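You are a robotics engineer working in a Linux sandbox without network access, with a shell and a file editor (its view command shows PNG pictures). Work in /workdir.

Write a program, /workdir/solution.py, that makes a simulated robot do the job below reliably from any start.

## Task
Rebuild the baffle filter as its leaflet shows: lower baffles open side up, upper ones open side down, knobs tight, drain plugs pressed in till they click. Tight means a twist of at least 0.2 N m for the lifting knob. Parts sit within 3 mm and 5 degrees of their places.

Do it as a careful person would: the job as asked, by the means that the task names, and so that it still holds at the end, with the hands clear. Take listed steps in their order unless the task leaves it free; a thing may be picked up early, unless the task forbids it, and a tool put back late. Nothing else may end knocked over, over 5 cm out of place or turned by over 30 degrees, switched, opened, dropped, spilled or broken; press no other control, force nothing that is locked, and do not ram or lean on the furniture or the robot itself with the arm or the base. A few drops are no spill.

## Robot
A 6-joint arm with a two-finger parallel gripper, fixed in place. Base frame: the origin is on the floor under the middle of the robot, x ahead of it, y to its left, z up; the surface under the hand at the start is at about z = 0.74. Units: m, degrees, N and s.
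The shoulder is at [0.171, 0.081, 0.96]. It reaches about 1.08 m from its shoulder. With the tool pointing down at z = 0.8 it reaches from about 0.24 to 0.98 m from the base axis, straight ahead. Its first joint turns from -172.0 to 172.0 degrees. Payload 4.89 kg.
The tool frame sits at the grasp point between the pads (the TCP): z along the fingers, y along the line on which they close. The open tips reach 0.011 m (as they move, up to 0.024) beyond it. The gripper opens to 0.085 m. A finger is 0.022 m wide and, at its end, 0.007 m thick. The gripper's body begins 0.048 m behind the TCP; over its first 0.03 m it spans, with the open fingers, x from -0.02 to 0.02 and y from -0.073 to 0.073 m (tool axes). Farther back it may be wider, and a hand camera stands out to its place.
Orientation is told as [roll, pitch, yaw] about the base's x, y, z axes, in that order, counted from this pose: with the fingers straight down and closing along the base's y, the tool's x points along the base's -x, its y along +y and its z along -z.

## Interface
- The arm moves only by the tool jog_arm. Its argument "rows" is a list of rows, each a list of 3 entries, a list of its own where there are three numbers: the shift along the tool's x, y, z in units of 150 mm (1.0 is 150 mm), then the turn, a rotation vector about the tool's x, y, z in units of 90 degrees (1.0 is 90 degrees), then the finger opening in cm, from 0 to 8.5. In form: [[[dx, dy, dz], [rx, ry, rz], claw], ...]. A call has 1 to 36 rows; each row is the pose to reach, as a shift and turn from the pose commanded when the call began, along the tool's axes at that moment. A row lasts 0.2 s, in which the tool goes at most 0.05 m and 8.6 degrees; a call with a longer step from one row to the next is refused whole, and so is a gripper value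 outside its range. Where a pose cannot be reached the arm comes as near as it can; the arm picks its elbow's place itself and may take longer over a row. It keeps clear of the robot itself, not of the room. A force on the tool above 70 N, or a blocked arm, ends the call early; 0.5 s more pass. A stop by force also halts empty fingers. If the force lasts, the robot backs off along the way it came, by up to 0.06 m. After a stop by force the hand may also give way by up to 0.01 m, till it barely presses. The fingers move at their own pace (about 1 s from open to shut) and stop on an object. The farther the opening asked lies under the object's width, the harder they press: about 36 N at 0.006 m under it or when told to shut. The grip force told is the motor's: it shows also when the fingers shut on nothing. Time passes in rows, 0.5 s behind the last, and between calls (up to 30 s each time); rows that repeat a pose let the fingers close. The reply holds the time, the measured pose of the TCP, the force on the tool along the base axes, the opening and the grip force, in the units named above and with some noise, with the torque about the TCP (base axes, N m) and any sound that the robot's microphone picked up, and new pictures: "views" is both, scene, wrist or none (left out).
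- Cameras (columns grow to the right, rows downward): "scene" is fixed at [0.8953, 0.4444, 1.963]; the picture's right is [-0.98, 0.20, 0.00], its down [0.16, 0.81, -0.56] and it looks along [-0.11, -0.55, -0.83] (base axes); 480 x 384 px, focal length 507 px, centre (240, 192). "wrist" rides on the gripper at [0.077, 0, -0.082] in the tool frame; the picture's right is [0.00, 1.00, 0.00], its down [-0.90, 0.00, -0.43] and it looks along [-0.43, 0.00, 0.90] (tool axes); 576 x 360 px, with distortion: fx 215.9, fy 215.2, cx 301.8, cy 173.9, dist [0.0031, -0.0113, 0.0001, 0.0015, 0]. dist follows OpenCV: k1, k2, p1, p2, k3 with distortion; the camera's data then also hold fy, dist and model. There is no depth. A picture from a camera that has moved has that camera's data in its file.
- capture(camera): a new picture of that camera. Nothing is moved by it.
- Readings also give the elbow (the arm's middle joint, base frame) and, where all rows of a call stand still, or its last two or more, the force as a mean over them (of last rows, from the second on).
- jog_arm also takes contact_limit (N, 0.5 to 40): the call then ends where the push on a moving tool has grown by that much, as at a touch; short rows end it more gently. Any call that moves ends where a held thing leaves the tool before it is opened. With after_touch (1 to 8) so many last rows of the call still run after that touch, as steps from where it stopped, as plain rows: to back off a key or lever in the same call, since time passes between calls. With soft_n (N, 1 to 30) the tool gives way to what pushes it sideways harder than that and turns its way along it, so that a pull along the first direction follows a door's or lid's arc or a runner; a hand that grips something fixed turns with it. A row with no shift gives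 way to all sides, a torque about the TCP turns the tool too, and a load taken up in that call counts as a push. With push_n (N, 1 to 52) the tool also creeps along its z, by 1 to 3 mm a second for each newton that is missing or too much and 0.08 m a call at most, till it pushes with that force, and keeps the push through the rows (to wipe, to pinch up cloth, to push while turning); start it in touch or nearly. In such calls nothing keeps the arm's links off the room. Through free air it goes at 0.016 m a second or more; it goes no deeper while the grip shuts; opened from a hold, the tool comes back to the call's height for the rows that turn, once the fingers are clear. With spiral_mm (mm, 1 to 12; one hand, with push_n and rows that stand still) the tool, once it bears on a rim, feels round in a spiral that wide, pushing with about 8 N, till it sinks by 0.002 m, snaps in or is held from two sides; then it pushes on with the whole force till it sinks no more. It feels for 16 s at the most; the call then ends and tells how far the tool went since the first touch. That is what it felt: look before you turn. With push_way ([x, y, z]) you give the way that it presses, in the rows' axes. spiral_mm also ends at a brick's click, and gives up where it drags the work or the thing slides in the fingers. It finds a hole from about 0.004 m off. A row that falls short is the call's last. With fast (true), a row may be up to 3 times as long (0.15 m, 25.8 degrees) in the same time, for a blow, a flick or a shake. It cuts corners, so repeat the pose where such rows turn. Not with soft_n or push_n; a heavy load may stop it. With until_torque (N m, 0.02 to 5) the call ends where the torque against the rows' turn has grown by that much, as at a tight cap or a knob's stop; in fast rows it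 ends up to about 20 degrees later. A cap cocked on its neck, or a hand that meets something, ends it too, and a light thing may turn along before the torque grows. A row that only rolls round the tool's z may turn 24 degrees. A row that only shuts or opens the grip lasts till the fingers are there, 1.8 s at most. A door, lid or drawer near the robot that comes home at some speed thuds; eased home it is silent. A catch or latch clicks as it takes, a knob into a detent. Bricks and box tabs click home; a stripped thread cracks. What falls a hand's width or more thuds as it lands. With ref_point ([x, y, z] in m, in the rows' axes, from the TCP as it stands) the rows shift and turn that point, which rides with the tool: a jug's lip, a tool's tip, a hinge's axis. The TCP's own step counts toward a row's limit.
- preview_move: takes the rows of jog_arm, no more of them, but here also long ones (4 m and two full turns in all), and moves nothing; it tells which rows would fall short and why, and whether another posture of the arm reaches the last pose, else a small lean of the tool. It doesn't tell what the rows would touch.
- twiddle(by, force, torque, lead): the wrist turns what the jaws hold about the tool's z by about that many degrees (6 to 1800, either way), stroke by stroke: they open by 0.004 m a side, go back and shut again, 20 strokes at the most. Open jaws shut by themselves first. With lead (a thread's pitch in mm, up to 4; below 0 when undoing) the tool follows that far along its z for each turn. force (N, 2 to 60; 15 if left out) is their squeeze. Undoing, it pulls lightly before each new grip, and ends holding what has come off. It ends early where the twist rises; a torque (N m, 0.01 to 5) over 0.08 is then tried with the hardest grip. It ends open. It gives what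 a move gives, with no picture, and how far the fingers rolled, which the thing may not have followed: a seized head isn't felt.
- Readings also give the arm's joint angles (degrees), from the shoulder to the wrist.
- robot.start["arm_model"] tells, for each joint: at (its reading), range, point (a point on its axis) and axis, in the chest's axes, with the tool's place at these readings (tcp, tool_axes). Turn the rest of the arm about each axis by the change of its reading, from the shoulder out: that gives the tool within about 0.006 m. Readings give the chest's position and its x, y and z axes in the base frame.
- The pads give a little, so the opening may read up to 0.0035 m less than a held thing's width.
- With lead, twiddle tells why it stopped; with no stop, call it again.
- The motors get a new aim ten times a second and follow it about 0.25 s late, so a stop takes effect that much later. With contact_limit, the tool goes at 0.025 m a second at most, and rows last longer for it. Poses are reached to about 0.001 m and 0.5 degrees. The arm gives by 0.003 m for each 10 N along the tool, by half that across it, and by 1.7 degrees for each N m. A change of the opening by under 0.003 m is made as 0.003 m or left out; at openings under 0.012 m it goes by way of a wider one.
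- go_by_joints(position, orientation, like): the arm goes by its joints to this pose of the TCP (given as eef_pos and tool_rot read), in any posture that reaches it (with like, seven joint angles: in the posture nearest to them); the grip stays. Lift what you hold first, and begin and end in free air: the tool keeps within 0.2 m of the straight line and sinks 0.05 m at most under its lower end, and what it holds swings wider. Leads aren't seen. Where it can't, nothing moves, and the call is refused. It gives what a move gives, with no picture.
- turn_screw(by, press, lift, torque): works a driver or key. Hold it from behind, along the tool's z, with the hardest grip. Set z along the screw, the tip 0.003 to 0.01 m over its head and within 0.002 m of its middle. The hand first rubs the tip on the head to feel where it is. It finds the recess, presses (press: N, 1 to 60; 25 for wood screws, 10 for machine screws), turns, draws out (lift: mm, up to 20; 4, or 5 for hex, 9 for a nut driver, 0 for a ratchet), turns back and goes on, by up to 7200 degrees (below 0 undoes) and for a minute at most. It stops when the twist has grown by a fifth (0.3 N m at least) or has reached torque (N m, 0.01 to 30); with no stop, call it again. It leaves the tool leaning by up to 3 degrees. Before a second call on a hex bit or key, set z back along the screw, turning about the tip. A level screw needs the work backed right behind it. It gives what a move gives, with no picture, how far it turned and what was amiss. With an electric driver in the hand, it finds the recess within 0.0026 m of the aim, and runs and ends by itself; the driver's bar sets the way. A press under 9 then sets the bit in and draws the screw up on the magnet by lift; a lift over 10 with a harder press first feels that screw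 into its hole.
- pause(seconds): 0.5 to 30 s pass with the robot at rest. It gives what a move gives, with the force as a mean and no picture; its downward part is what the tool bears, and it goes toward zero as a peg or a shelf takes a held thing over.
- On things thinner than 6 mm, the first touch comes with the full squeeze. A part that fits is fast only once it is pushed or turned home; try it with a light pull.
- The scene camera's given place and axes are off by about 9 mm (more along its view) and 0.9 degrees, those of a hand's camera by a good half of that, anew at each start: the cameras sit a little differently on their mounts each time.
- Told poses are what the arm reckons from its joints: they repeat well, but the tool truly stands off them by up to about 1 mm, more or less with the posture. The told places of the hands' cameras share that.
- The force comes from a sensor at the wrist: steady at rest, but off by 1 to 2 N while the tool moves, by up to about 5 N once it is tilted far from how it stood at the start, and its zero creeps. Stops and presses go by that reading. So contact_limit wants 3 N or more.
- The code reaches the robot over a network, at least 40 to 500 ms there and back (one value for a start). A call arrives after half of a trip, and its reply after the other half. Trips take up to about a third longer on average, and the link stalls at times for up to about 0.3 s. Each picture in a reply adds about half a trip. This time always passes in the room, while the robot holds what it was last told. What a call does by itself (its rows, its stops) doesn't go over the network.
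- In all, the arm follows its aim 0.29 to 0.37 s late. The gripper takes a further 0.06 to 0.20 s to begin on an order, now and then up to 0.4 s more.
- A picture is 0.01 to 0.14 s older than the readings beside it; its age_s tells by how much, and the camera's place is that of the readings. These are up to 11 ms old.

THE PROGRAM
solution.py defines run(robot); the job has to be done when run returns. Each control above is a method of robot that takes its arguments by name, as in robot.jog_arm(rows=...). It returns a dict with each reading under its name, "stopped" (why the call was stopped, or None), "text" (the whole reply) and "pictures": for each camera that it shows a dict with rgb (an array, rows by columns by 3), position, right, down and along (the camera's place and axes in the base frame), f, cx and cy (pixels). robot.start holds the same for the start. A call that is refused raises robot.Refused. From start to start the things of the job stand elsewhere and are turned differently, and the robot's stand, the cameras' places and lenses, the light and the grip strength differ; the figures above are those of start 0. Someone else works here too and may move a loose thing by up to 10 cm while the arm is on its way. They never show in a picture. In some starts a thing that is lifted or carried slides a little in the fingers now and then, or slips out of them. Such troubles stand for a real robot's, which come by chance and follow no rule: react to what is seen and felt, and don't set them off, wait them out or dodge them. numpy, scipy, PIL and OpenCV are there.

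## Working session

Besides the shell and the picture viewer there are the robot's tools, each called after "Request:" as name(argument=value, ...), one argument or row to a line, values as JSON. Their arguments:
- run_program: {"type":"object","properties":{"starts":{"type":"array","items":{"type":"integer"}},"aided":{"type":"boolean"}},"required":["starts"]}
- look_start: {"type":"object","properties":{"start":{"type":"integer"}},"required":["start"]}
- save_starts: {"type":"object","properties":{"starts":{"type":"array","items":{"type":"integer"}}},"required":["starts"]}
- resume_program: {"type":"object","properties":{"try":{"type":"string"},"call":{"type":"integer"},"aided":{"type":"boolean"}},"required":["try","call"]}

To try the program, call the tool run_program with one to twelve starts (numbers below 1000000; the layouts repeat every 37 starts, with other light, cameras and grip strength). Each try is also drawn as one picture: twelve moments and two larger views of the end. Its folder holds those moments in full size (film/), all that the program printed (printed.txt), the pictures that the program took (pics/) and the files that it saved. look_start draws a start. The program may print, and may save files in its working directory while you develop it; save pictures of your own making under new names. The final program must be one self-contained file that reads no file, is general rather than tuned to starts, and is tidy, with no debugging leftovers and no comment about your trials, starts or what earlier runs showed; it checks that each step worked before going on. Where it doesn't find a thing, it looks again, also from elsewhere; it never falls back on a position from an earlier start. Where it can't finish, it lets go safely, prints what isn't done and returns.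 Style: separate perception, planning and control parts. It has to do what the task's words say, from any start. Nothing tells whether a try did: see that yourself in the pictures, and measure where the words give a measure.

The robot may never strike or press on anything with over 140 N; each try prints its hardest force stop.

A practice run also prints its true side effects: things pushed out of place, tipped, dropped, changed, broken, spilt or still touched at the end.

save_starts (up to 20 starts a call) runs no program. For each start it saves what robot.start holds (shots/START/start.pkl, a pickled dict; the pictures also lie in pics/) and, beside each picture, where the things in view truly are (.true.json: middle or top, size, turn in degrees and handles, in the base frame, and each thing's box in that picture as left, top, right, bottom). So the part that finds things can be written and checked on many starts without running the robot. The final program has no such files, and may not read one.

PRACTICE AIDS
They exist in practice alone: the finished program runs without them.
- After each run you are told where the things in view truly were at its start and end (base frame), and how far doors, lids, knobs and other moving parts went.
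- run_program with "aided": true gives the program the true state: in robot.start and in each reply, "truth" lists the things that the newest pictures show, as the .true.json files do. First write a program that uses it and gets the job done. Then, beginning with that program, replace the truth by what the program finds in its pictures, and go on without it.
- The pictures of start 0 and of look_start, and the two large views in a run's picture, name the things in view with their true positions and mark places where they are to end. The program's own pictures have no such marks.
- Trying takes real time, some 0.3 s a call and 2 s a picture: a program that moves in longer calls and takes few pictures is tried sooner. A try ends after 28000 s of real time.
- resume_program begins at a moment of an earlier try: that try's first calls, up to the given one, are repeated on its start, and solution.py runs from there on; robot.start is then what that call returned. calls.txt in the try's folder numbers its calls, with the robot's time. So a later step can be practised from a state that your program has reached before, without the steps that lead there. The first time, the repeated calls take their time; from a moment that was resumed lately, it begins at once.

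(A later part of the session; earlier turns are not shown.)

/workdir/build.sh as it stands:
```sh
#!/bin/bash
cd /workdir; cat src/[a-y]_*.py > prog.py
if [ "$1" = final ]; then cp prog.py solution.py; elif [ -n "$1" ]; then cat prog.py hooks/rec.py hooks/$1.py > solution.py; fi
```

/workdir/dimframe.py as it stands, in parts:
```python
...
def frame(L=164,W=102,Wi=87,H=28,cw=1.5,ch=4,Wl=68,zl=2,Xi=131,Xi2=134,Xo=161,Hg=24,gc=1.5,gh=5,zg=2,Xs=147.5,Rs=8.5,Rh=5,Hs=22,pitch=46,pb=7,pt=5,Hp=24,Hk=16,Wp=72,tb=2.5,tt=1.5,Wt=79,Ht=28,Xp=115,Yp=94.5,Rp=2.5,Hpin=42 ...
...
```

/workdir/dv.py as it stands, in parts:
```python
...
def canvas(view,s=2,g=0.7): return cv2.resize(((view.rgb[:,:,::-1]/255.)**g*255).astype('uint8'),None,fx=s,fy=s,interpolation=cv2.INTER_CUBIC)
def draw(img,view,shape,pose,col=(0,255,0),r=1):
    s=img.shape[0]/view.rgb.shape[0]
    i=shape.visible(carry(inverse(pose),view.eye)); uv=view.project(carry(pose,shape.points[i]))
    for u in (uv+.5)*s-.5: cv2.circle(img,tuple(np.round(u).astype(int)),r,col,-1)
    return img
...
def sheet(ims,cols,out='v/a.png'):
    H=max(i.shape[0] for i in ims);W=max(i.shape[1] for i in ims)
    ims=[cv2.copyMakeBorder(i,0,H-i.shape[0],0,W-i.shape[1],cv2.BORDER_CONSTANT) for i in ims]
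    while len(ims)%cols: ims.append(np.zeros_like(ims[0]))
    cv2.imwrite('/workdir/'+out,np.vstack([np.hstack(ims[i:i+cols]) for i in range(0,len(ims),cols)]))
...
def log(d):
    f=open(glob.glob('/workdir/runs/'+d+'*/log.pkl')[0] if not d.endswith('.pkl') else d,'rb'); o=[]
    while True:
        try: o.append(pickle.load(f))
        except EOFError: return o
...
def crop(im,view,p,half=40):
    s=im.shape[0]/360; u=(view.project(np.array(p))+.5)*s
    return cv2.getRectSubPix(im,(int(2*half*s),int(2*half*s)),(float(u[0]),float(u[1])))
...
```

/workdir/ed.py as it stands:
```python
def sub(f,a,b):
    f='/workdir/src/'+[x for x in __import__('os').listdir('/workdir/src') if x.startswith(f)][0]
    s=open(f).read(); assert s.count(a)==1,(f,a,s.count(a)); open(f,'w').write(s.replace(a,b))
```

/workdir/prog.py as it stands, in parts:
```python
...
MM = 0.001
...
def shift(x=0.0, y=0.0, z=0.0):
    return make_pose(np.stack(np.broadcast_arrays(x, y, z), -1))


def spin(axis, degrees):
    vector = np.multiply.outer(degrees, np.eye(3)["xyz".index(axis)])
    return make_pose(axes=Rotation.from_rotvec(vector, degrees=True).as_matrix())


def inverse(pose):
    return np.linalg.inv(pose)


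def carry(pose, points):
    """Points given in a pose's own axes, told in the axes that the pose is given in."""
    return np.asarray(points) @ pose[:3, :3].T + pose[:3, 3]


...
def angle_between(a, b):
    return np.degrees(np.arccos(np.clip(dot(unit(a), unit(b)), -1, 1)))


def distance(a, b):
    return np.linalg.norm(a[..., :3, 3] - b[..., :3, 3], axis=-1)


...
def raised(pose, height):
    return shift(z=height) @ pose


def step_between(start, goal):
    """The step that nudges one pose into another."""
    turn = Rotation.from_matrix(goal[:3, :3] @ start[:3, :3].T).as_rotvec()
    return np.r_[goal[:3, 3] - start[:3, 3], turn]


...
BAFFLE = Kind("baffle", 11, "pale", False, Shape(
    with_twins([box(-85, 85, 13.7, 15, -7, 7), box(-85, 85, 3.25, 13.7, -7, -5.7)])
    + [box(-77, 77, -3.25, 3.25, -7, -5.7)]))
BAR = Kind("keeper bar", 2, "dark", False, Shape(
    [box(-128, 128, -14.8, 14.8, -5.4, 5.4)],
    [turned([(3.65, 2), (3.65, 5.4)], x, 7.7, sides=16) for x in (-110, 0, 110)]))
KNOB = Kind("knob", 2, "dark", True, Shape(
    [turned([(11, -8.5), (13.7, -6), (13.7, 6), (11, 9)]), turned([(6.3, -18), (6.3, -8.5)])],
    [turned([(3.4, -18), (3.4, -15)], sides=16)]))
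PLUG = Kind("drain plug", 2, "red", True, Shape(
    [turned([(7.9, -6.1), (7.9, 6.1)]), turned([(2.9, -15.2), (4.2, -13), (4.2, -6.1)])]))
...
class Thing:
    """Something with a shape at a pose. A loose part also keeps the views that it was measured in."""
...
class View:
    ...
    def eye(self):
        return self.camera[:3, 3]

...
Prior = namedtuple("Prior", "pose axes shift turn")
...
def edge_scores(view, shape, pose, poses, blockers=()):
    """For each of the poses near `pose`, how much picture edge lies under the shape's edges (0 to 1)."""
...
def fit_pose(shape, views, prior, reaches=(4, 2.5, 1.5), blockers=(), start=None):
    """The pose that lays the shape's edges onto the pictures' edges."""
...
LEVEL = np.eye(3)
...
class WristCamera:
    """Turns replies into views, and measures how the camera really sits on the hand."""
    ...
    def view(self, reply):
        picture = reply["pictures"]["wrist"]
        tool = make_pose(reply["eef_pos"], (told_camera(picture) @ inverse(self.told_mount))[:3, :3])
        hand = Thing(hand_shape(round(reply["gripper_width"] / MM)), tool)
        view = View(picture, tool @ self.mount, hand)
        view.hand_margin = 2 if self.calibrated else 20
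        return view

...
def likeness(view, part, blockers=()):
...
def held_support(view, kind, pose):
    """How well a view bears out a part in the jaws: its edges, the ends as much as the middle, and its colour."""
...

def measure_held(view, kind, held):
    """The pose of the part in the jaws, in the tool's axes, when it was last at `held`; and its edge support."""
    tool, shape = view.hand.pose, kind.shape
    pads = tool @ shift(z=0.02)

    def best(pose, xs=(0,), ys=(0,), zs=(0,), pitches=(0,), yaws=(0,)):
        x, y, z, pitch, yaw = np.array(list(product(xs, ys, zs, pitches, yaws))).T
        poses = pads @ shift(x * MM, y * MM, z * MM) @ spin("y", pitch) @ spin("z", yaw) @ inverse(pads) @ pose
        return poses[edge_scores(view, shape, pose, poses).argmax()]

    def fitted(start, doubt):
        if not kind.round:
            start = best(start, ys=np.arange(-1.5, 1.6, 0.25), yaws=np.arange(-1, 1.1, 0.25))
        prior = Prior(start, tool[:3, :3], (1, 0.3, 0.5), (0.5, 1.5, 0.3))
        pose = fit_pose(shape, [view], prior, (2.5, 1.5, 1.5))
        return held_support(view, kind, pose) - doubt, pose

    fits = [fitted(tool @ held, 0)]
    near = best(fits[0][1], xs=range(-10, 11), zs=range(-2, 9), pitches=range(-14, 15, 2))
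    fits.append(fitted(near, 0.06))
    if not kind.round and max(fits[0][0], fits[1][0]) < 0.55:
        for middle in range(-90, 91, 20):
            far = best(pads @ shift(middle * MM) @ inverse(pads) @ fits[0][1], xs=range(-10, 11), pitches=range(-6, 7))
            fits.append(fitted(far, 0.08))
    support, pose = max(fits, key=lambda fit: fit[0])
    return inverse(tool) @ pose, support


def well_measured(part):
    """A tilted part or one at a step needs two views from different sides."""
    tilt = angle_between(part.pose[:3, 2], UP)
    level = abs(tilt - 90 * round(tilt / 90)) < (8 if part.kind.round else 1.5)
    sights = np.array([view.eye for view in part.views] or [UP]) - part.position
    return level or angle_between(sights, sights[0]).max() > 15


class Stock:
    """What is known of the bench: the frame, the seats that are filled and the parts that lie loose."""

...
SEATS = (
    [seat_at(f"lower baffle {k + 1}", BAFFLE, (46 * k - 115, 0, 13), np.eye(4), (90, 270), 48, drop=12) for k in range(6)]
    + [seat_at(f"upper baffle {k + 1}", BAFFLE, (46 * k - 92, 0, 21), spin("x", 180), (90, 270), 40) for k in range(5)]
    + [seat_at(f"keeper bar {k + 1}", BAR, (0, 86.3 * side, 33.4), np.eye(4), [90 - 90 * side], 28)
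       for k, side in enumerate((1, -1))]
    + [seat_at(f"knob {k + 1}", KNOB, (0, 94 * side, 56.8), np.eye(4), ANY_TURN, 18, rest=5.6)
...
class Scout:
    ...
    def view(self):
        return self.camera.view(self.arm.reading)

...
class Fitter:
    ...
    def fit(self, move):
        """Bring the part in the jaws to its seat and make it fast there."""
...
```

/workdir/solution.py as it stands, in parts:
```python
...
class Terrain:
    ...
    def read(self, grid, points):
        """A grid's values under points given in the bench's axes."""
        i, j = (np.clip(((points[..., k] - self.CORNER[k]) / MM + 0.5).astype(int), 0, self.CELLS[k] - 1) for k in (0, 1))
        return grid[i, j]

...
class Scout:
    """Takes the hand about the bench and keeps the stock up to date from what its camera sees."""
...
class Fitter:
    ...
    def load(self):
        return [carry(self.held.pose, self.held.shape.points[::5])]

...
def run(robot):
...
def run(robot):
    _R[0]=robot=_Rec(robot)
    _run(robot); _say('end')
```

View /workdir/runs/014_start76/film.png

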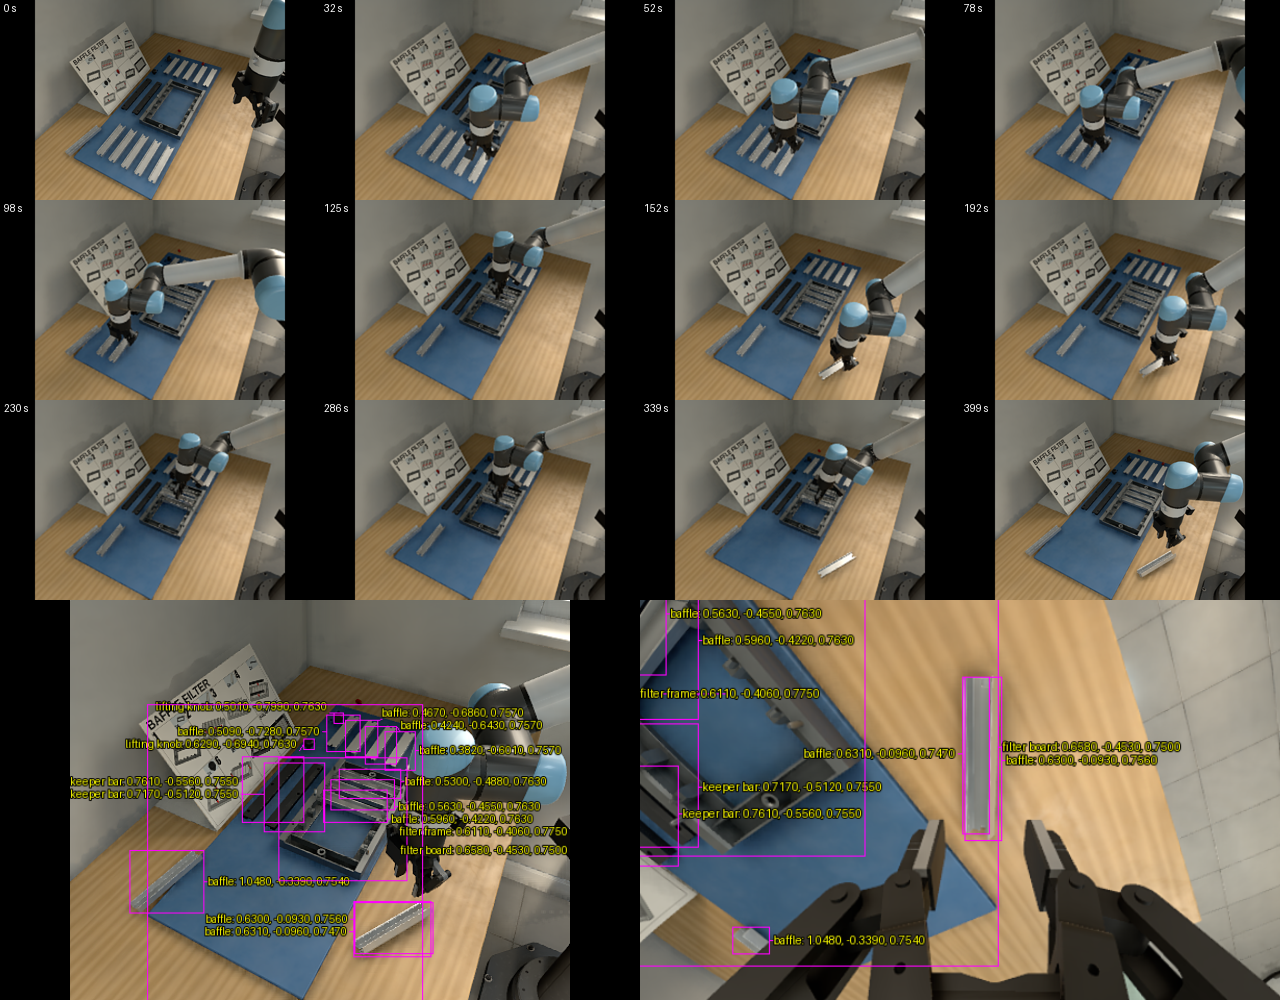

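```bash
cd /workdir && cat > t.py <<'E'
from dv import *
def show(L,ids):
  for i in ids:
    n,k,r=L[i]; print(i,r['time_s'],{a:(len(b),np.round(np.array(b[-1][0])*150,1).tolist(),round(b[-1][1][2]*90),round(b[-1][2],2)) if a=='rows' else b for a,b in k.items()},'->',r['eef_pos'],r['joint angles'][-1],'w',r['gripper_width'],r['grip_force'],'F',r['force'],'T',r['torque'],r.get('heard'),(r['stopped'] or '')[:150])
if __name__=='__main__':
  A=log('014_start76'); show(A,range(27,33)); B=log('014_start82'); print(); show(B,[113,114,115,166,167,168,169,170,171,191,192,193,194,195,196,197])
  for i,(n,k,r) in enumerate(A):
    if 'left' in (r.get('stopped') or ''): show(A,[i-1,i])
  ims=[]
  for L,ids in ((A,(27,30)),(B,(200,203,206,207))):
    for i in ids: ims.append(cv2.resize(canvas(WristCamera(L[0][2]).view(L[i][2]),1,0.6),None,fx=1.1,fy=1.1))
  sheet(ims,2)
E
python3 t.py; cp t.py sh.py
```

```text
27 82.0 {'rows': (11, [313.3, 45.3, -54.3], 90, 0.0), 'fast': True, 'views': 'wrist'} -> [0.5877, -0.4159, 0.8344] -4.9 w 0.0301 31.5 F [-0.1, 0.2, -0.6] T [-0.01, 0.0, 0.03] None 
28 85.1 {'rows': (11, [-0.4, 0.5, 50.6], 0, 0.0), 'contact_limit': 5} -> [0.5889, -0.4159, 0.7927] -4.2 w 0.0301 0.1 F [0.7, -0.2, 0.1] T [0.04, 0.09, 0.01] None stopped in row 11: the force on the tool changed by as much as was asked; the commanded pose now lies on the row's line, as far along as the tool got
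29 86.1 {'rows': (1, [0.2, -0.0, -15.0], 0, 0.0)} -> [0.5888, -0.4151, 0.8078] -4.2 w 0.0 22.9 F [-0.1, -0.3, -0.6] T [0.06, -0.01, 0.01] None 
30 87.8 {'rows': (5, [0.9, -0.2, -26.7], 0, 0.0), 'fast': True, 'views': 'wrist'} -> [0.5884, -0.415, 0.8354] -4.7 w 0.0 22.9 F [0.5, 0.3, -0.3] T [-0.02, 0.07, 0.03] None 
31 89.1 {'rows': (2, [0.2, 0.1, -30.0], 0, 0.0)} -> [0.5884, -0.4149, 0.8653] -4.7 w 0.0 23.3 F [0.1, 0.0, -0.7] T [0.02, 0.01, -0.01] None 
32 90.1 {'rows': (1, [0.0, 0.0, 0.0], 0, 0.0)} -> [0.5884, -0.4149, 0.8654] -4.7 w 0.0 22.4 F [-0.2, -0.1, -0.6] T [0.03, -0.02, 0.0] None 

113 289.4 {'rows': (7, [0.1, -126.3, -56.2], 0, 0.0), 'fast': True, 'views': 'wrist'} -> [0.6756, 0.1896, 0.8368] 94.8 w 0.0 32.0 F [-0.7, -0.3, -0.5] T [0.03, -0.11, -0.02] None stopped in row 4: the held thing left the tool; the commanded pose is now the measured one
114 290.6 {'rows': (2, [0.1, 0.2, -30.0], 0, 0.0)} -> [0.6753, 0.1897, 0.8669] 94.8 w 0.0 33.0 F [-1.0, -0.1, 0.1] T [-0.02, -0.16, 0.0] None 
115 291.5 {'rows': (1, [0.0, 0.0, 0.0], 0, 0.0)} -> [0.6753, 0.1896, 0.8667] 94.8 w 0.0 33.2 F [-0.9, 0.0, -0.2] T [-0.03, -0.15, 0.0] None 
166 448.8 {'rows': (16, [0.0, 0.0, -0.0], -330, 3.44)} -> [0.4743, 0.1446, 0.8246] -164.8 w 0.0349 0.0 F [-0.4, 0.2, -0.1] T [-0.03, -0.08, -0.03] None 
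167 450.8 {'rows': (16, [0.0, 0.0, 0.9], 330, 2.3), 'until_torque': 0.15} -> [0.4745, 0.1446, 0.8246] -112.3 w 0.0269 17.0 F [-0.6, 0.0, 1.0] T [-0.02, -0.13, -0.31] None stopped in row 6: the torque grew by the amount asked; the commanded pose is now the measured one
168 451.9 {'rows': (1, [0.0, -0.0, 0.0], 0, 3.44)} -> [0.4745, 0.1446, 0.8246] -113.2 w 0.0349 0.2 F [-0.9, 0.2, -0.2] T [-0.04, -0.13, -0.02] None 
169 453.2 {'rows': (1, [0.0, -0.0, 0.0], 0, 0.0)} -> [0.4745, 0.1446, 0.8247] -113.2 w 0.0269 40.8 F [-1.8, -0.5, 1.4] T [-0.09, -0.15, -0.06] None 
170 454.3 {'rows': (34, [0.0, 0.0, 0.4], 135, 0.0), 'until_torque': 0.34} -> [0.4745, 0.1447, 0.8247] -109.5 w 0.0269 40.7 F [-0.8, -0.6, -0.2] T [0.08, -0.11, -0.31] None stopped in row 3: the torque grew by the amount asked; the commanded pose is now the measured one
171 455.7 {'rows': (1, [-0.0, 0.0, 0.0], 0, 3.44)} -> [0.4744, 0.1447, 0.8247] -110.2 w 0.0346 0.0 F [-1.5, 0.6, -0.3] T [-0.09, -0.23, -0.01] None 
191 524.6 {'rows': (16, [0.0, 0.0, -0.0], -330, 3.44)} -> [0.6623, 0.1445, 0.826] -165.1 w 0.0349 0.2 F [-0.7, 0.3, 0.1] T [-0.07, -0.1, -0.02] None 
192 528.4 {'rows': (16, [0.0, 0.0, 0.9], 330, 2.3), 'until_torque': 0.15} -> [0.6626, 0.1445, 0.8255] 86.9 w 0.0269 17.9 F [-0.9, 0.9, 0.2] T [-0.09, -0.11, -0.25] None stopped in row 15: the torque grew by the amount asked; the commanded pose is now the measured one
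193 530.2 {'rows': (1, [0.0, 0.0, 0.0], 0, 3.44)} -> [0.6626, 0.1445, 0.8255] 86.0 w 0.0349 0.0 F [-1.0, 0.7, 0.6] T [-0.12, -0.14, -0.03] None 
194 531.5 {'rows': (3, [0.0, 0.0, -0.0], -66, 3.44)} -> [0.6626, 0.1444, 0.8255] 20.0 w 0.0349 0.0 F [-0.6, 0.0, -0.2] T [-0.01, -0.09, -0.02] None 
195 532.8 {'rows': (1, [-0.0, 0.0, 0.0], 0, 0.0)} -> [0.6627, 0.1446, 0.8256] 20.1 w 0.0272 40.4 F [1.0, 1.7, 0.0] T [0.01, -0.12, -0.01] None 
196 534.1 {'rows': (34, [0.0, 0.0, 0.4], 135, 0.0), 'until_torque': 0.34} -> [0.6628, 0.1446, 0.8256] 26.4 w 0.0269 40.5 F [-0.6, 1.2, 0.3] T [-0.1, -0.17, -0.17] None stopped in row 3: the torque grew by the amount asked; the commanded pose is now the measured one
197 535.2 {'rows': (1, [0.0, 0.0, 0.0], 0, 3.44)} -> [0.6628, 0.1446, 0.8256] 25.8 w 0.0346 0.1 F [-1.1, 0.8, 0.0] T [-0.09, -0.21, -0.02] None 
143 309.7 {'rows': (1, [-0.0, -0.0, 0.0], 0, 0.0)} -> [0.6192, -0.0889, 0.7709] -37.7 w 0.0301 31.6 F [-0.4, 0.2, 1.0] T [-0.01, -0.06, 0.04] None 
144 311.1 {'rows': (11, [113.6, -308.2, -64.1], 60, 0.0), 'fast': True, 'views': 'wrist'} -> [0.6094, -0.1941, 0.8315] -27.3 w 0.0 25.6 F [-0.1, 0.3, 0.1] T [-0.05, 0.02, 0.01] None stopped in row 4: the held thing left the tool; the commanded pose is now the measured one
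```

View /workdir/v/a.png

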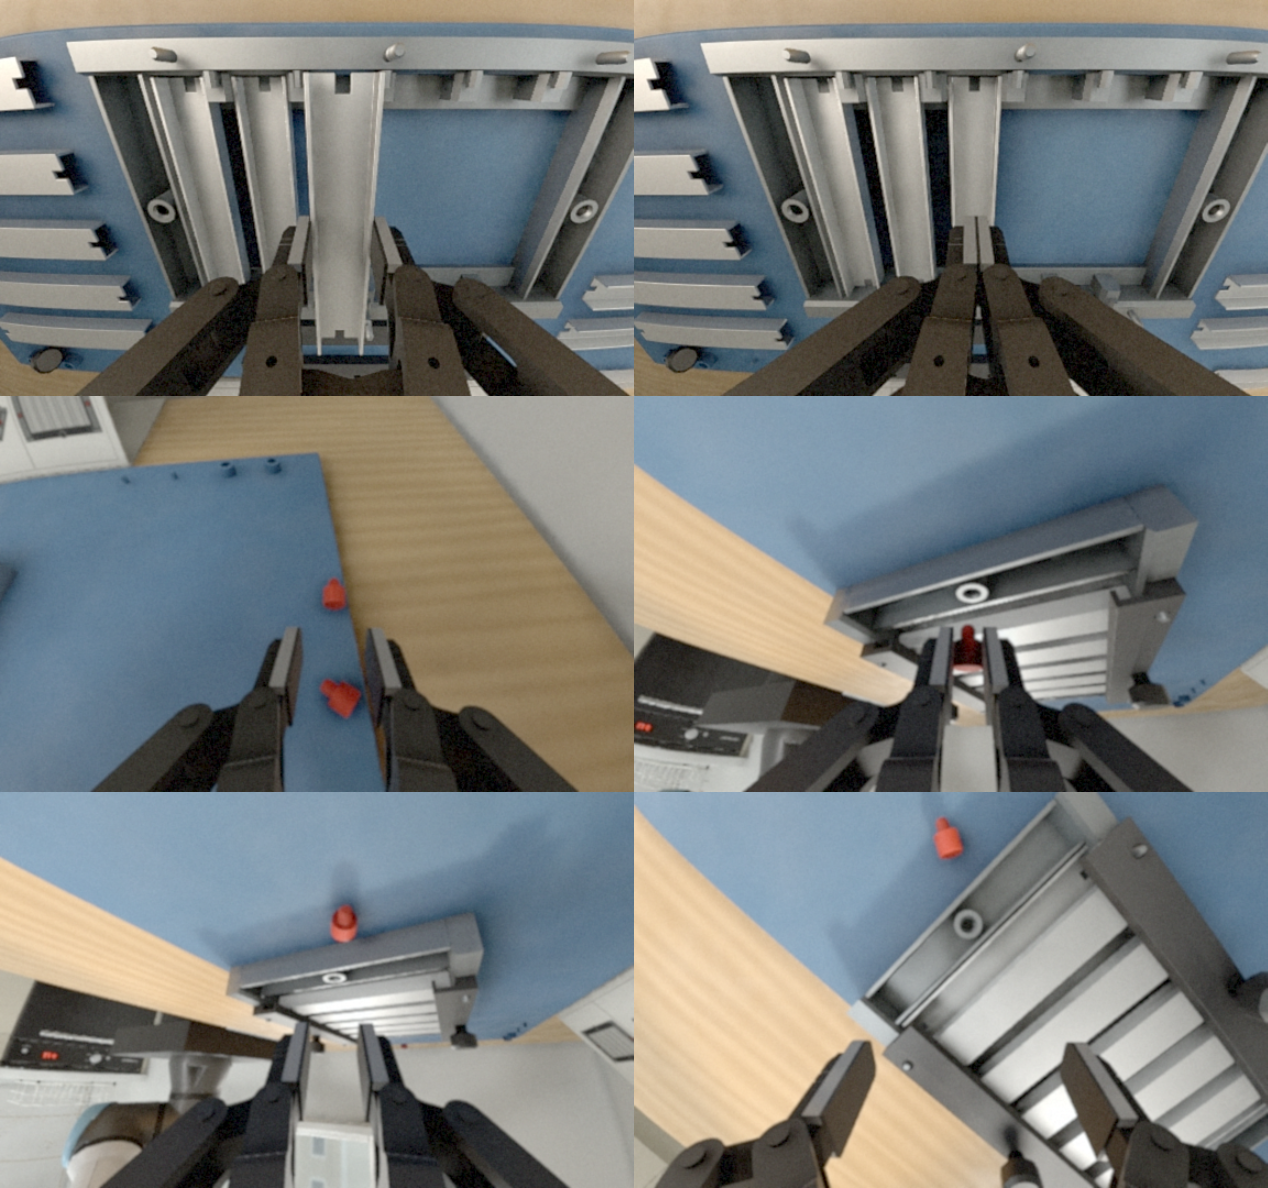

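```bash
cd /workdir && cat > replay.py <<'E'
"""Replays a run's own solution.py on its log and dumps the state at each picture to v/state_<run>.pkl"""
import sys,os,pickle,glob,types,tempfile,numpy as np
def log(d):
    f=open(d+'/log.pkl','rb'); o=[]
    while True:
        try: o.append(pickle.load(f))
        except EOFError: return o
class End(BaseException): pass
def main(name):
    d=glob.glob('/workdir/runs/'+name+'*')[0]; L=log(d); os.chdir(tempfile.mkdtemp())
    M=types.ModuleType('sol'); sys.modules['sol']=M; exec(compile(open(d+'/solution.py').read(),'sol','exec'),M.__dict__)
    class R:
        Refused=type('Refused',(Exception,),{}); start=L[0][2]; n=0
        def __getattr__(s,a):
            def call(**k):
                R.n+=1
                if R.n>=len(L): raise End()
                if a=='jog_arm' and len(k['rows'])!=len(L[R.n][1]['rows']): print('diverged at',R.n); raise End()
                return L[R.n][2]
            return call
    out={'views':{},'held':[]}; S=[None]
    v0=M.Scout.view
    def view(s):
        if s.stock: out['views'][R.n]=dict(mount=s.camera.mount,bench=s.stock.bench,frame=s.stock.frame.pose,filled=[x.name for x in s.stock.filled],loose=[(p.kind.name,p.pose) for p in s.stock.loose])
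        return v0(s)
    M.Scout.view=view; m0=M.measure_held
    def mh(v,k,h): r=m0(v,k,h); out['held'].append((R.n,k.name,h,r[0],r[1])); return r
    M.measure_held=mh
    try: M.run(R())
    except End: pass
    pickle.dump(out,open(f'/workdir/v/state_{os.path.basename(d)}.pkl','wb')); print(name,R.n,len(L),len(out['views']))
for a in sys.argv[1:]: main(a)
E
export OMP_NUM_THREADS=1 OPENBLAS_NUM_THREADS=1; nproc; ls runs; (time python3 replay.py 012 013 | tail -3) 2>&1 | grep -v '^$' & (python3 replay.py 014_start82 014_start76 011| grep -v : ); wait
```

```text
1
003_start9
004_start5
005_start5
006_start42
006_start5
007_start5
008_start5
009_start0
009_start2
010_start40
010_start41
010_start43
010_start45
010_start48
010_start54
010_start59
010_start65
010_start66
010_start69
011_start5
012_start5
013_start5
014_start76
014_start82
The filter is rebuilt.
014_start82 253 254 77
014_start76 186 187 61
click False
seated True
013 53 54 19
real	1m31.968s
user	1m29.975s
sys	0m0.949sTraceback (most recent call last):
  File "/workdir/replay.py", line 32, in <module>
    for a in sys.argv[1:]: main(a)
                           ~~~~^^^
  File "/workdir/replay.py", line 10, in main
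    d=glob.glob('/workdir/runs/'+name+'*')[0]; L=log(d); os.chdir(tempfile.mkdtemp())
                                                 ~~~^^^
  File "/workdir/replay.py", line 4, in log
    f=open(d+'/log.pkl','rb'); o=[]
FileNotFoundError: [Errno 2] No such file or directory: '/workdir/runs/011_start5/log.pkl'
```

```bash
cd /workdir && cat >> dv.py <<'E'
KINDS={k.name:k for k in (BAFFLE,BAR,KNOB,PLUG)}
class Run:
    def __init__(s,name):
        s.name=name; s.L=log(name); s.S=load(glob.glob(f'/workdir/v/state_{name}*.pkl')[0]); s.cam=WristCamera(s.L[0][2]); s.cam.calibrated=True
        s.cam.mount=next(iter(s.S['views'].values()))['mount']
    def view(s,i): return s.cam.view(s.L[i][2])
    def stock(s,i):
        d=s.S['views'][i]; st=Stock(d['bench'],d['frame']); st.filled=[x for x in SEATS if x.name in d['filled']]
        st.loose=[Thing(KINDS[k].shape,p,KINDS[k]) for k,p in d['loose']]; return st
def dd(a,b,axes=np.eye(3)):
    s=step_between(a,b); return f"d{np.round(s[:3]@axes*1000,1).tolist()} r{np.round(np.degrees(s[3:]@axes),1).tolist()}"
E
cat > t.py <<'E'
from dv import *
ims=[]
for nm in ('012','013','014_start82'):
    R=Run(nm)
    for i,k,h,res,sup in R.S['held']:
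        kind=KINDS[k]
        if not kind.round or i in (216,219,359,362,26,31): continue
        v=R.view(i); t=v.hand.pose; im=canvas(v,5,0.45); 
        draw(im,v,kind.shape,t@h,(0,255,0),1)
        print(nm,i,k,np.round(h[:3,3]*1000,1),dd(h,res),round(sup,2),'prior support %.2f'%held_support(v,kind,t@h))
        ims.append(crop(im,v,carry(t,h[:3,3]),30 if kind is PLUG else 40)[::1]); ims[-1]=cv2.resize(ims[-1],(280,280))
sheet(ims,5)
E
python3 t.py
```

```text
012 136 knob [-0.3  0.  18.3] d[0.2, -0.1, -0.0] r[0.0, 0.1, 0.0] 0.79 prior support 0.81
012 213 knob [ 0.8  0.  18.7] d[0.2, 0.1, 0.3] r[0.2, 0.8, 0.0] 0.76 prior support 0.70
012 332 drain plug [-5.2 -4.5 19.5] d[1.0, 0.2, 0.2] r[0.1, -0.0, -0.0] 0.63 prior support 0.30
012 339 drain plug [-6.9  0.  21.6] d[-2.0, 0.0, 3.3] r[0.0, 2.2, -0.0] 0.53 prior support 0.44
012 348 drain plug [-0.2 -0.  21. ] d[-0.1, 0.0, 0.1] r[-0.0, -0.0, 0.0] 0.68 prior support 0.68
012 356 drain plug [-6.1  0.  21.3] d[0.4, -1.4, -0.0] r[-0.0, 1.0, 0.0] 0.55 prior support 0.43
013 13 drain plug [ 5.4  4.5 20.2] d[-0.0, -0.3, 0.1] r[-0.1, -0.0, -0.0] 0.83 prior support 0.73
013 21 drain plug [-7.3 -0.  21.7] d[0.2, 0.1, 0.1] r[-0.0, 0.3, 0.0] 0.62 prior support 0.57
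013 41 drain plug [ 0.4  0.  21.1] d[-0.2, 0.0, 0.1] r[-0.0, 0.1, 0.0] 0.51 prior support 0.52
013 48 drain plug [-7.  -0.  21.4] d[-0.4, -0.1, -0.1] r[0.0, -0.1, -0.0] 0.65 prior support 0.49
014_start82 129 knob [-8.6  0.  20.1] d[0.2, 0.1, 0.3] r[-0.1, -1.2, -0.0] 0.47 prior support 0.39
014_start82 140 knob [-5.2  0.  18.9] d[-2.0, 0.2, 7.0] r[0.1, 1.7, -0.0] 0.5 prior support 0.31
014_start82 147 knob [-0.1  0.  18.4] d[0.3, 0.1, 0.2] r[0.1, 1.7, 0.0] 0.64 prior support 0.50
014_start82 176 knob [ 0.7  0.  18.5] d[-0.0, 0.1, 0.0] r[-0.1, -0.7, -0.0] 0.54 prior support 0.53
014_start82 203 drain plug [-6.   0.  20.4] d[-6.9, 0.1, 9.4] r[-0.0, 15.5, 0.0] 0.51 prior support 0.43
014_start82 223 drain plug [-5.3 -0.  20.5] d[-0.2, -0.0, -0.1] r[0.0, -0.4, -0.0] 0.67 prior support 0.62
014_start82 236 drain plug [ 0.6  0.  21.3] d[0.2, 0.2, 0.1] r[-0.0, -0.2, 0.0] 0.48 prior support 0.44
014_start82 244 drain plug [-5.4  0.  20.7] d[-0.5, -0.1, 0.0] r[0.1, 0.3, -0.0] 0.62 prior support 0.49
```

View /workdir/v/a.png

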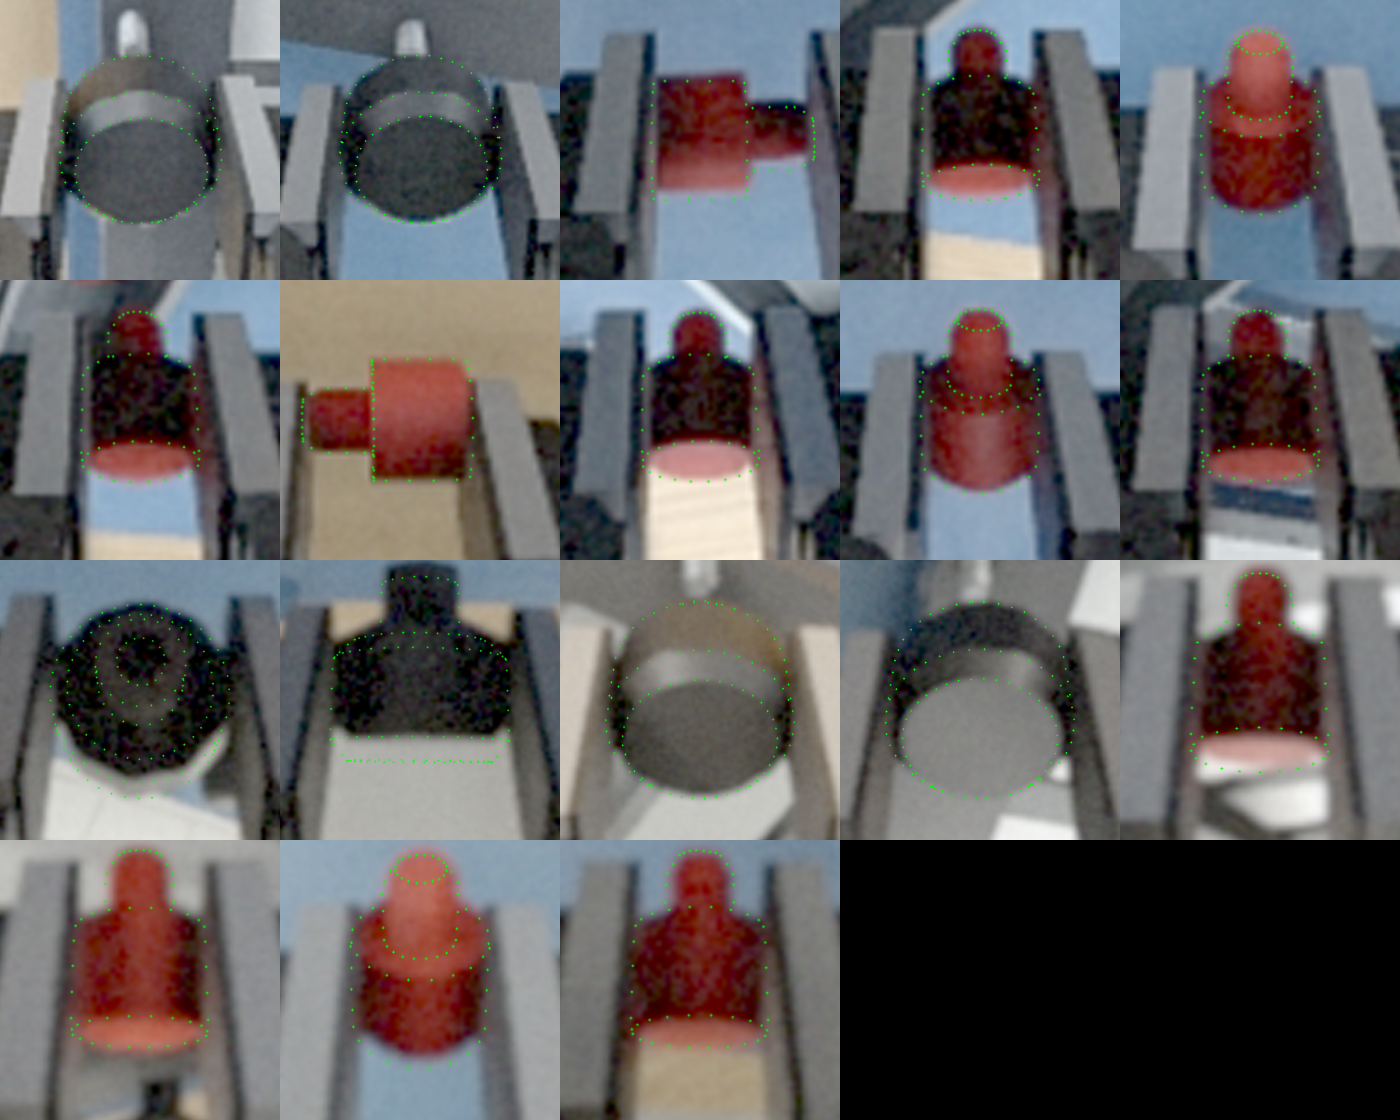

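```bash
cd /workdir && cat > t.py <<'E'
from ed import sub
s=open('src/d_parts.py').read()
a=s.index('def measure_held('); b=s.index('def well_measured')
s=s[:a]+'''def measure_held(view, kind, held):
    """The pose of the part in the jaws, in the tool's axes, when it was last at `held`; and its edge support.

    One picture does not tell how far away a small part is, so that is left as it was.
    """
    tool, shape = view.hand.pose, kind.shape
    pads = tool @ shift(z=0.02)
    if kind.round:
        x, _, z = held[:3, 3] - carry(inverse(tool), view.eye)
        pads = tool @ shift(*held[:3, 3]) @ spin("y", np.degrees(np.arctan2(x, z)))

    def best(pose, xs=(0,), ys=(0,), zs=(0,), pitches=(0,), yaws=(0,)):
        x, y, z, pitch, yaw = np.array(list(product(xs, ys, zs, pitches, yaws))).T
        poses = pads @ shift(x * MM, y * MM, z * MM) @ spin("y", pitch) @ spin("z", yaw) @ inverse(pads) @ pose
        return poses[edge_scores(view, shape, pose, poses).argmax()]

    def fitted(start, doubt):
        if not kind.round:
            start = best(start, ys=np.arange(-1.5, 1.6, 0.25), yaws=np.arange(-1, 1.1, 0.25))
        prior = Prior(start, pads[:3, :3], (1, 0.3, 0.05 if kind.round else 0.5), (0.5, 1.5, 0.3))
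        pose = fit_pose(shape, [view], prior, (2.5, 1.5, 1.5))
        return held_support(view, kind, pose) - doubt, pose

    fits = [fitted(tool @ held, 0)]
    if kind.round:
        slid = [(best(tool @ held, xs=np.arange(-9, 9.1, 0.5), pitches=[pitch]), pitch) for pitch in range(-25, 26, 5)]
        fits += [fitted(start, 0.04 + abs(pitch) / 250) for start, pitch in slid]
    else:
        fits.append(fitted(best(fits[0][1], xs=range(-10, 11), zs=range(-2, 9), pitches=range(-14, 15, 2)), 0.06))
    if not kind.round and max(fits[0][0], fits[1][0]) < 0.55:
        for middle in range(-90, 91, 20):
            far = best(pads @ shift(middle * MM) @ inverse(pads) @ fits[0][1], xs=range(-10, 11), pitches=range(-6, 7))
            fits.append(fitted(far, 0.08))
    pose = max(fits, key=lambda fit: fit[0])[1]
    return inverse(tool) @ pose, held_support(view, kind, pose)


'''+s[b:]
open('src/d_parts.py','w').write(s)
E
python3 t.py; ./build.sh; cat > t5.py <<'E'
from dv import *
for nm in ('012','013','014_start82'):
    R=Run(nm)
    for i,k,h,res,sup in R.S['held']:
        kind=KINDS[k]
        if not kind.round or i in (216,219,359,362,26,31): continue
        v=R.view(i); r,s=measure_held(v,kind,h); o=f'{nm[-3:]} {i} {k[:4]} {dd(h,r)} {s:.2f} |'
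        for dx,dz,p in ((3,0,0),(0,-4,0),(0,0,10),(-2,-3,-15)):
            h2=shift(*h[:3,3])@shift(dx*MM,0,dz*MM)@spin('y',p)@shift(*-h[:3,3])@h
            r2,s2=measure_held(v,kind,h2); e=step_between(r,r2); o+=f' ({e[0]*1000:.1f},{e[2]*1000:.1f},{np.degrees(e[4]):.0f})'
        print(o)
E
python3 t5.py
cat > t6.py <<'E'
from dv import *
import prog
def seat_fit(st,views,seat,height=0):
    kind, blockers = seat.kind, [thing for thing, other in zip(st.assembly, [None, *st.filled]) if other is not seat]
    place = raised(st.frame.pose @ seat.poses[0], height)
    pose = fit_pose(kind.shape, views, Prior(place, LEVEL, (0.7, 0.7, 2), (2, 2, 1)), (4, 3, 2, 1.5), blockers)
    return likeness(views[0], Thing(kind.shape, pose, kind), blockers),distance(pose, place)*1000,angle_between(pose[:3, 2], place[:3, 2])
for nm in ('012','014_start82'):
    R=Run(nm); V=R.S['views']; ids=sorted(V); held={h[0] for h in R.S['held']}
    for a,b in zip(ids,ids[1:]):
        n=len(V[a]['filled'])
        if len(V[b]['filled'])>n and n<15:
            st=R.stock(a); v=R.view(a); f=lambda x:f'e{x[0].edges:.2f} c{x[0].colour:.2f} s{x[0].score:4.0f} d{x[1]:.1f} a{x[2]:.0f}'
            o=f'{SEATS[n].name:15} {f(seat_fit(st,[v],SEATS[n]))}'; st.filled.append(SEATS[n])
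            print(o,'| next empty',f(seat_fit(st,[v],SEATS[n+1])))
E
python3 t6.py
```

```text
012 136 knob d[0.1, 0.0, 0.0] r[-0.0, 0.2, -0.0] 0.81 | (1.1,-1.4,1) (2.0,-2.5,1) (-0.0,-0.0,0) (0.7,-0.9,0)
012 213 knob d[0.2, 0.1, 0.2] r[0.1, 0.9, 0.1] 0.76 | (1.1,-1.3,1) (2.0,-2.5,1) (0.0,0.0,0) (0.7,-0.9,0)
012 332 drai d[0.8, 0.1, 0.6] r[0.0, -0.0, 0.0] 0.63 | (1.4,-1.2,0) (1.9,-2.5,-5) (-0.1,-0.0,10) (0.8,-0.7,-15)
012 339 drai d[0.2, -0.0, 0.2] r[0.0, 0.2, -0.0] 0.49 | (1.0,-1.5,-0) (1.8,-2.6,-1) (0.0,0.0,-0) (1.9,0.2,-16)
012 348 drai d[0.0, 0.0, 0.0] r[0.0, -0.0, 0.0] 0.68 | (0.9,-1.4,-0) (2.3,-2.3,5) (-0.0,0.0,-0) (0.7,-1.0,0)
012 356 drai d[0.2, -0.1, 0.2] r[0.0, 0.8, -0.0] 0.52 | (1.1,-1.4,3) (1.9,-2.5,3) (-0.0,-0.0,3) (0.6,-0.9,3)
013 13 drai d[0.0, -0.3, 0.0] r[-0.1, -0.0, -0.0] 0.83 | (0.9,-1.4,-0) (1.7,-2.8,-0) (-0.0,-0.0,10) (0.7,-1.1,-15)
013 21 drai d[0.1, 0.1, 0.1] r[-0.0, 0.3, 0.0] 0.62 | (1.1,-1.5,-0) (1.8,-2.5,-0) (0.0,0.0,0) (0.6,-0.9,-0)
013 41 drai d[-0.1, 0.0, -0.0] r[0.0, 0.1, 0.0] 0.50 | (1.6,-1.0,5) (2.4,-2.2,5) (0.5,0.4,5) (-0.2,-1.6,-25)
013 48 drai d[-0.4, -0.1, -0.3] r[0.0, -0.1, -0.0] 0.64 | (1.1,-1.4,-0) (1.9,-2.5,-0) (-0.0,-0.0,0) (0.6,-0.9,-0)
t82 129 knob d[0.2, 0.1, 0.2] r[-0.1, -1.2, -0.1] 0.47 | (2.6,-0.4,7) (3.1,-0.9,7) (1.4,1.3,7) (0.4,-0.6,-3)
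t82 140 knob d[2.6, -0.0, 2.4] r[0.0, 1.8, -0.0] 0.43 | (1.5,-1.4,0) (0.4,-3.5,4) (-0.0,-0.0,0) (0.5,-0.5,0)
t82 147 knob d[0.3, 0.1, 0.2] r[0.0, 1.7, 0.0] 0.64 | (1.3,-1.4,1) (2.2,-2.1,3) (0.1,0.1,1) (0.6,-0.6,0)
t82 176 knob d[-0.0, 0.1, -0.0] r[-0.0, -0.7, -0.0] 0.54 | (1.3,-1.4,1) (2.1,-2.1,1) (0.0,0.0,-0) (0.6,-0.7,0)
t82 203 drai d[-0.0, -0.0, -0.0] r[0.0, 5.0, -0.0] 0.61 | (1.2,-1.5,-1) (1.8,-2.3,-1) (-0.0,-0.0,0) (2.1,0.9,-20)
t82 223 drai d[-0.2, -0.0, -0.2] r[0.0, -0.4, -0.0] 0.67 | (1.3,-1.5,-0) (1.9,-2.2,-0) (0.0,0.0,-0) (0.5,-0.6,-0)
t82 236 drai d[0.2, 0.2, 0.1] r[0.0, -0.1, 0.1] 0.49 | (1.1,-1.5,-0) (1.8,-2.5,-0) (1.0,0.8,10) (0.2,-1.1,-4)
t82 244 drai d[-0.3, -0.0, -0.3] r[0.0, 0.2, -0.0] 0.60 | (1.1,-1.6,-1) (1.8,-2.3,-1) (0.0,0.0,0) (1.9,0.6,-20)
lower baffle 1  e0.73 c0.99 s 492 d1.4 a1 | next empty e0.27 c0.18 s-259 d0.5 a1
lower baffle 2  e0.77 c1.00 s 544 d1.1 a4 | next empty e0.19 c0.19 s-259 d2.0 a0
lower baffle 3  e0.74 c1.00 s 537 d1.2 a3 | next empty e0.16 c0.17 s-265 d0.8 a1
lower baffle 4  e0.75 c1.00 s 544 d1.8 a3 | next empty e0.31 c0.17 s-259 d1.1 a1
lower baffle 5  e0.77 c1.00 s 552 d1.4 a3 | next empty e0.42 c0.19 s-188 d1.1 a1
lower baffle 6  e0.56 c0.98 s 349 d2.8 a2 | next empty e0.57 c0.72 s 184 d1.1 a3
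upper baffle 1  e0.92 c1.00 s 533 d0.4 a0 | next empty e0.48 c0.66 s  93 d1.0 a1
upper baffle 2  e0.96 c1.00 s 535 d0.4 a0 | next empty e0.48 c0.70 s 116 d0.6 a1
upper baffle 3  e0.95 c1.00 s 545 d0.6 a0 | next empty e0.56 c0.67 s 113 d2.6 a4
upper baffle 4  e0.94 c1.00 s 532 d0.6 a0 | next empty e0.51 c0.66 s  92 d1.3 a2
upper baffle 5  e0.94 c1.00 s 536 d0.8 a0 | next empty e0.56 c0.53 s 103 d0.6 a1
keeper bar 1    e0.81 c0.99 s 639 d0.6 a0 | next empty e0.28 c0.70 s 178 d0.7 a3
keeper bar 2    e0.84 c0.92 s 568 d1.1 a0 | next empty e0.17 c0.20 s -70 d0.5 a2
knob 1          e0.77 c0.92 s  97 d0.7 a1 | next empty e0.36 c0.13 s -27 d1.9 a0
knob 2          e0.81 c0.97 s 104 d1.4 a1 | next empty e0.53 c0.00 s -16 d2.2 a0
lower baffle 1  e0.63 c1.00 s 560 d1.6 a0 | next empty e0.22 c0.18 s-287 d0.4 a1
lower baffle 2  e0.66 c1.00 s 614 d0.6 a4 | next empty e0.28 c0.19 s-263 d1.3 a1
lower baffle 3  e0.67 c1.00 s 627 d0.9 a5 | next empty e0.21 c0.19 s-286 d0.8 a2
lower baffle 4  e0.66 c1.00 s 614 d1.1 a4 | next empty e0.26 c0.18 s-277 d0.4 a0
lower baffle 5  e0.66 c1.00 s 623 d1.0 a4 | next empty e0.36 c0.21 s-228 d1.0 a0
lower baffle 6  e0.65 c0.99 s 555 d0.4 a3 | next empty e0.49 c0.82 s 292 d0.7 a4
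upper baffle 1  e0.94 c1.00 s 633 d1.0 a0 | next empty e0.46 c0.81 s 242 d1.4 a2
upper baffle 2  e0.94 c1.00 s 630 d1.0 a0 | next empty e0.41 c0.80 s 234 d0.6 a0
upper baffle 3  e0.93 c1.00 s 630 d1.0 a0 | next empty e0.44 c0.77 s 207 d1.7 a1
upper baffle 4  e0.95 c0.99 s 630 d1.1 a0 | next empty e0.45 c0.76 s 206 d0.9 a2
upper baffle 5  e0.93 c1.00 s 631 d1.2 a0 | next empty e0.59 c0.70 s 580 d1.7 a1
keeper bar 1    e0.68 c1.00 s 764 d0.6 a0 | next empty e0.34 c0.68 s 203 d1.2 a0
keeper bar 2    e0.73 c0.53 s  96 d0.7 a1 | next empty e0.13 c0.21 s -83 d0.9 a1
knob 1          e0.68 c0.94 s 100 d1.2 a1 | next empty e0.09 c0.16 s-136 d1.0 a1
knob 2          e0.62 c0.93 s  95 d0.3 a1 | next empty e0.00 c0.00 s   0 d0.0 a0
```

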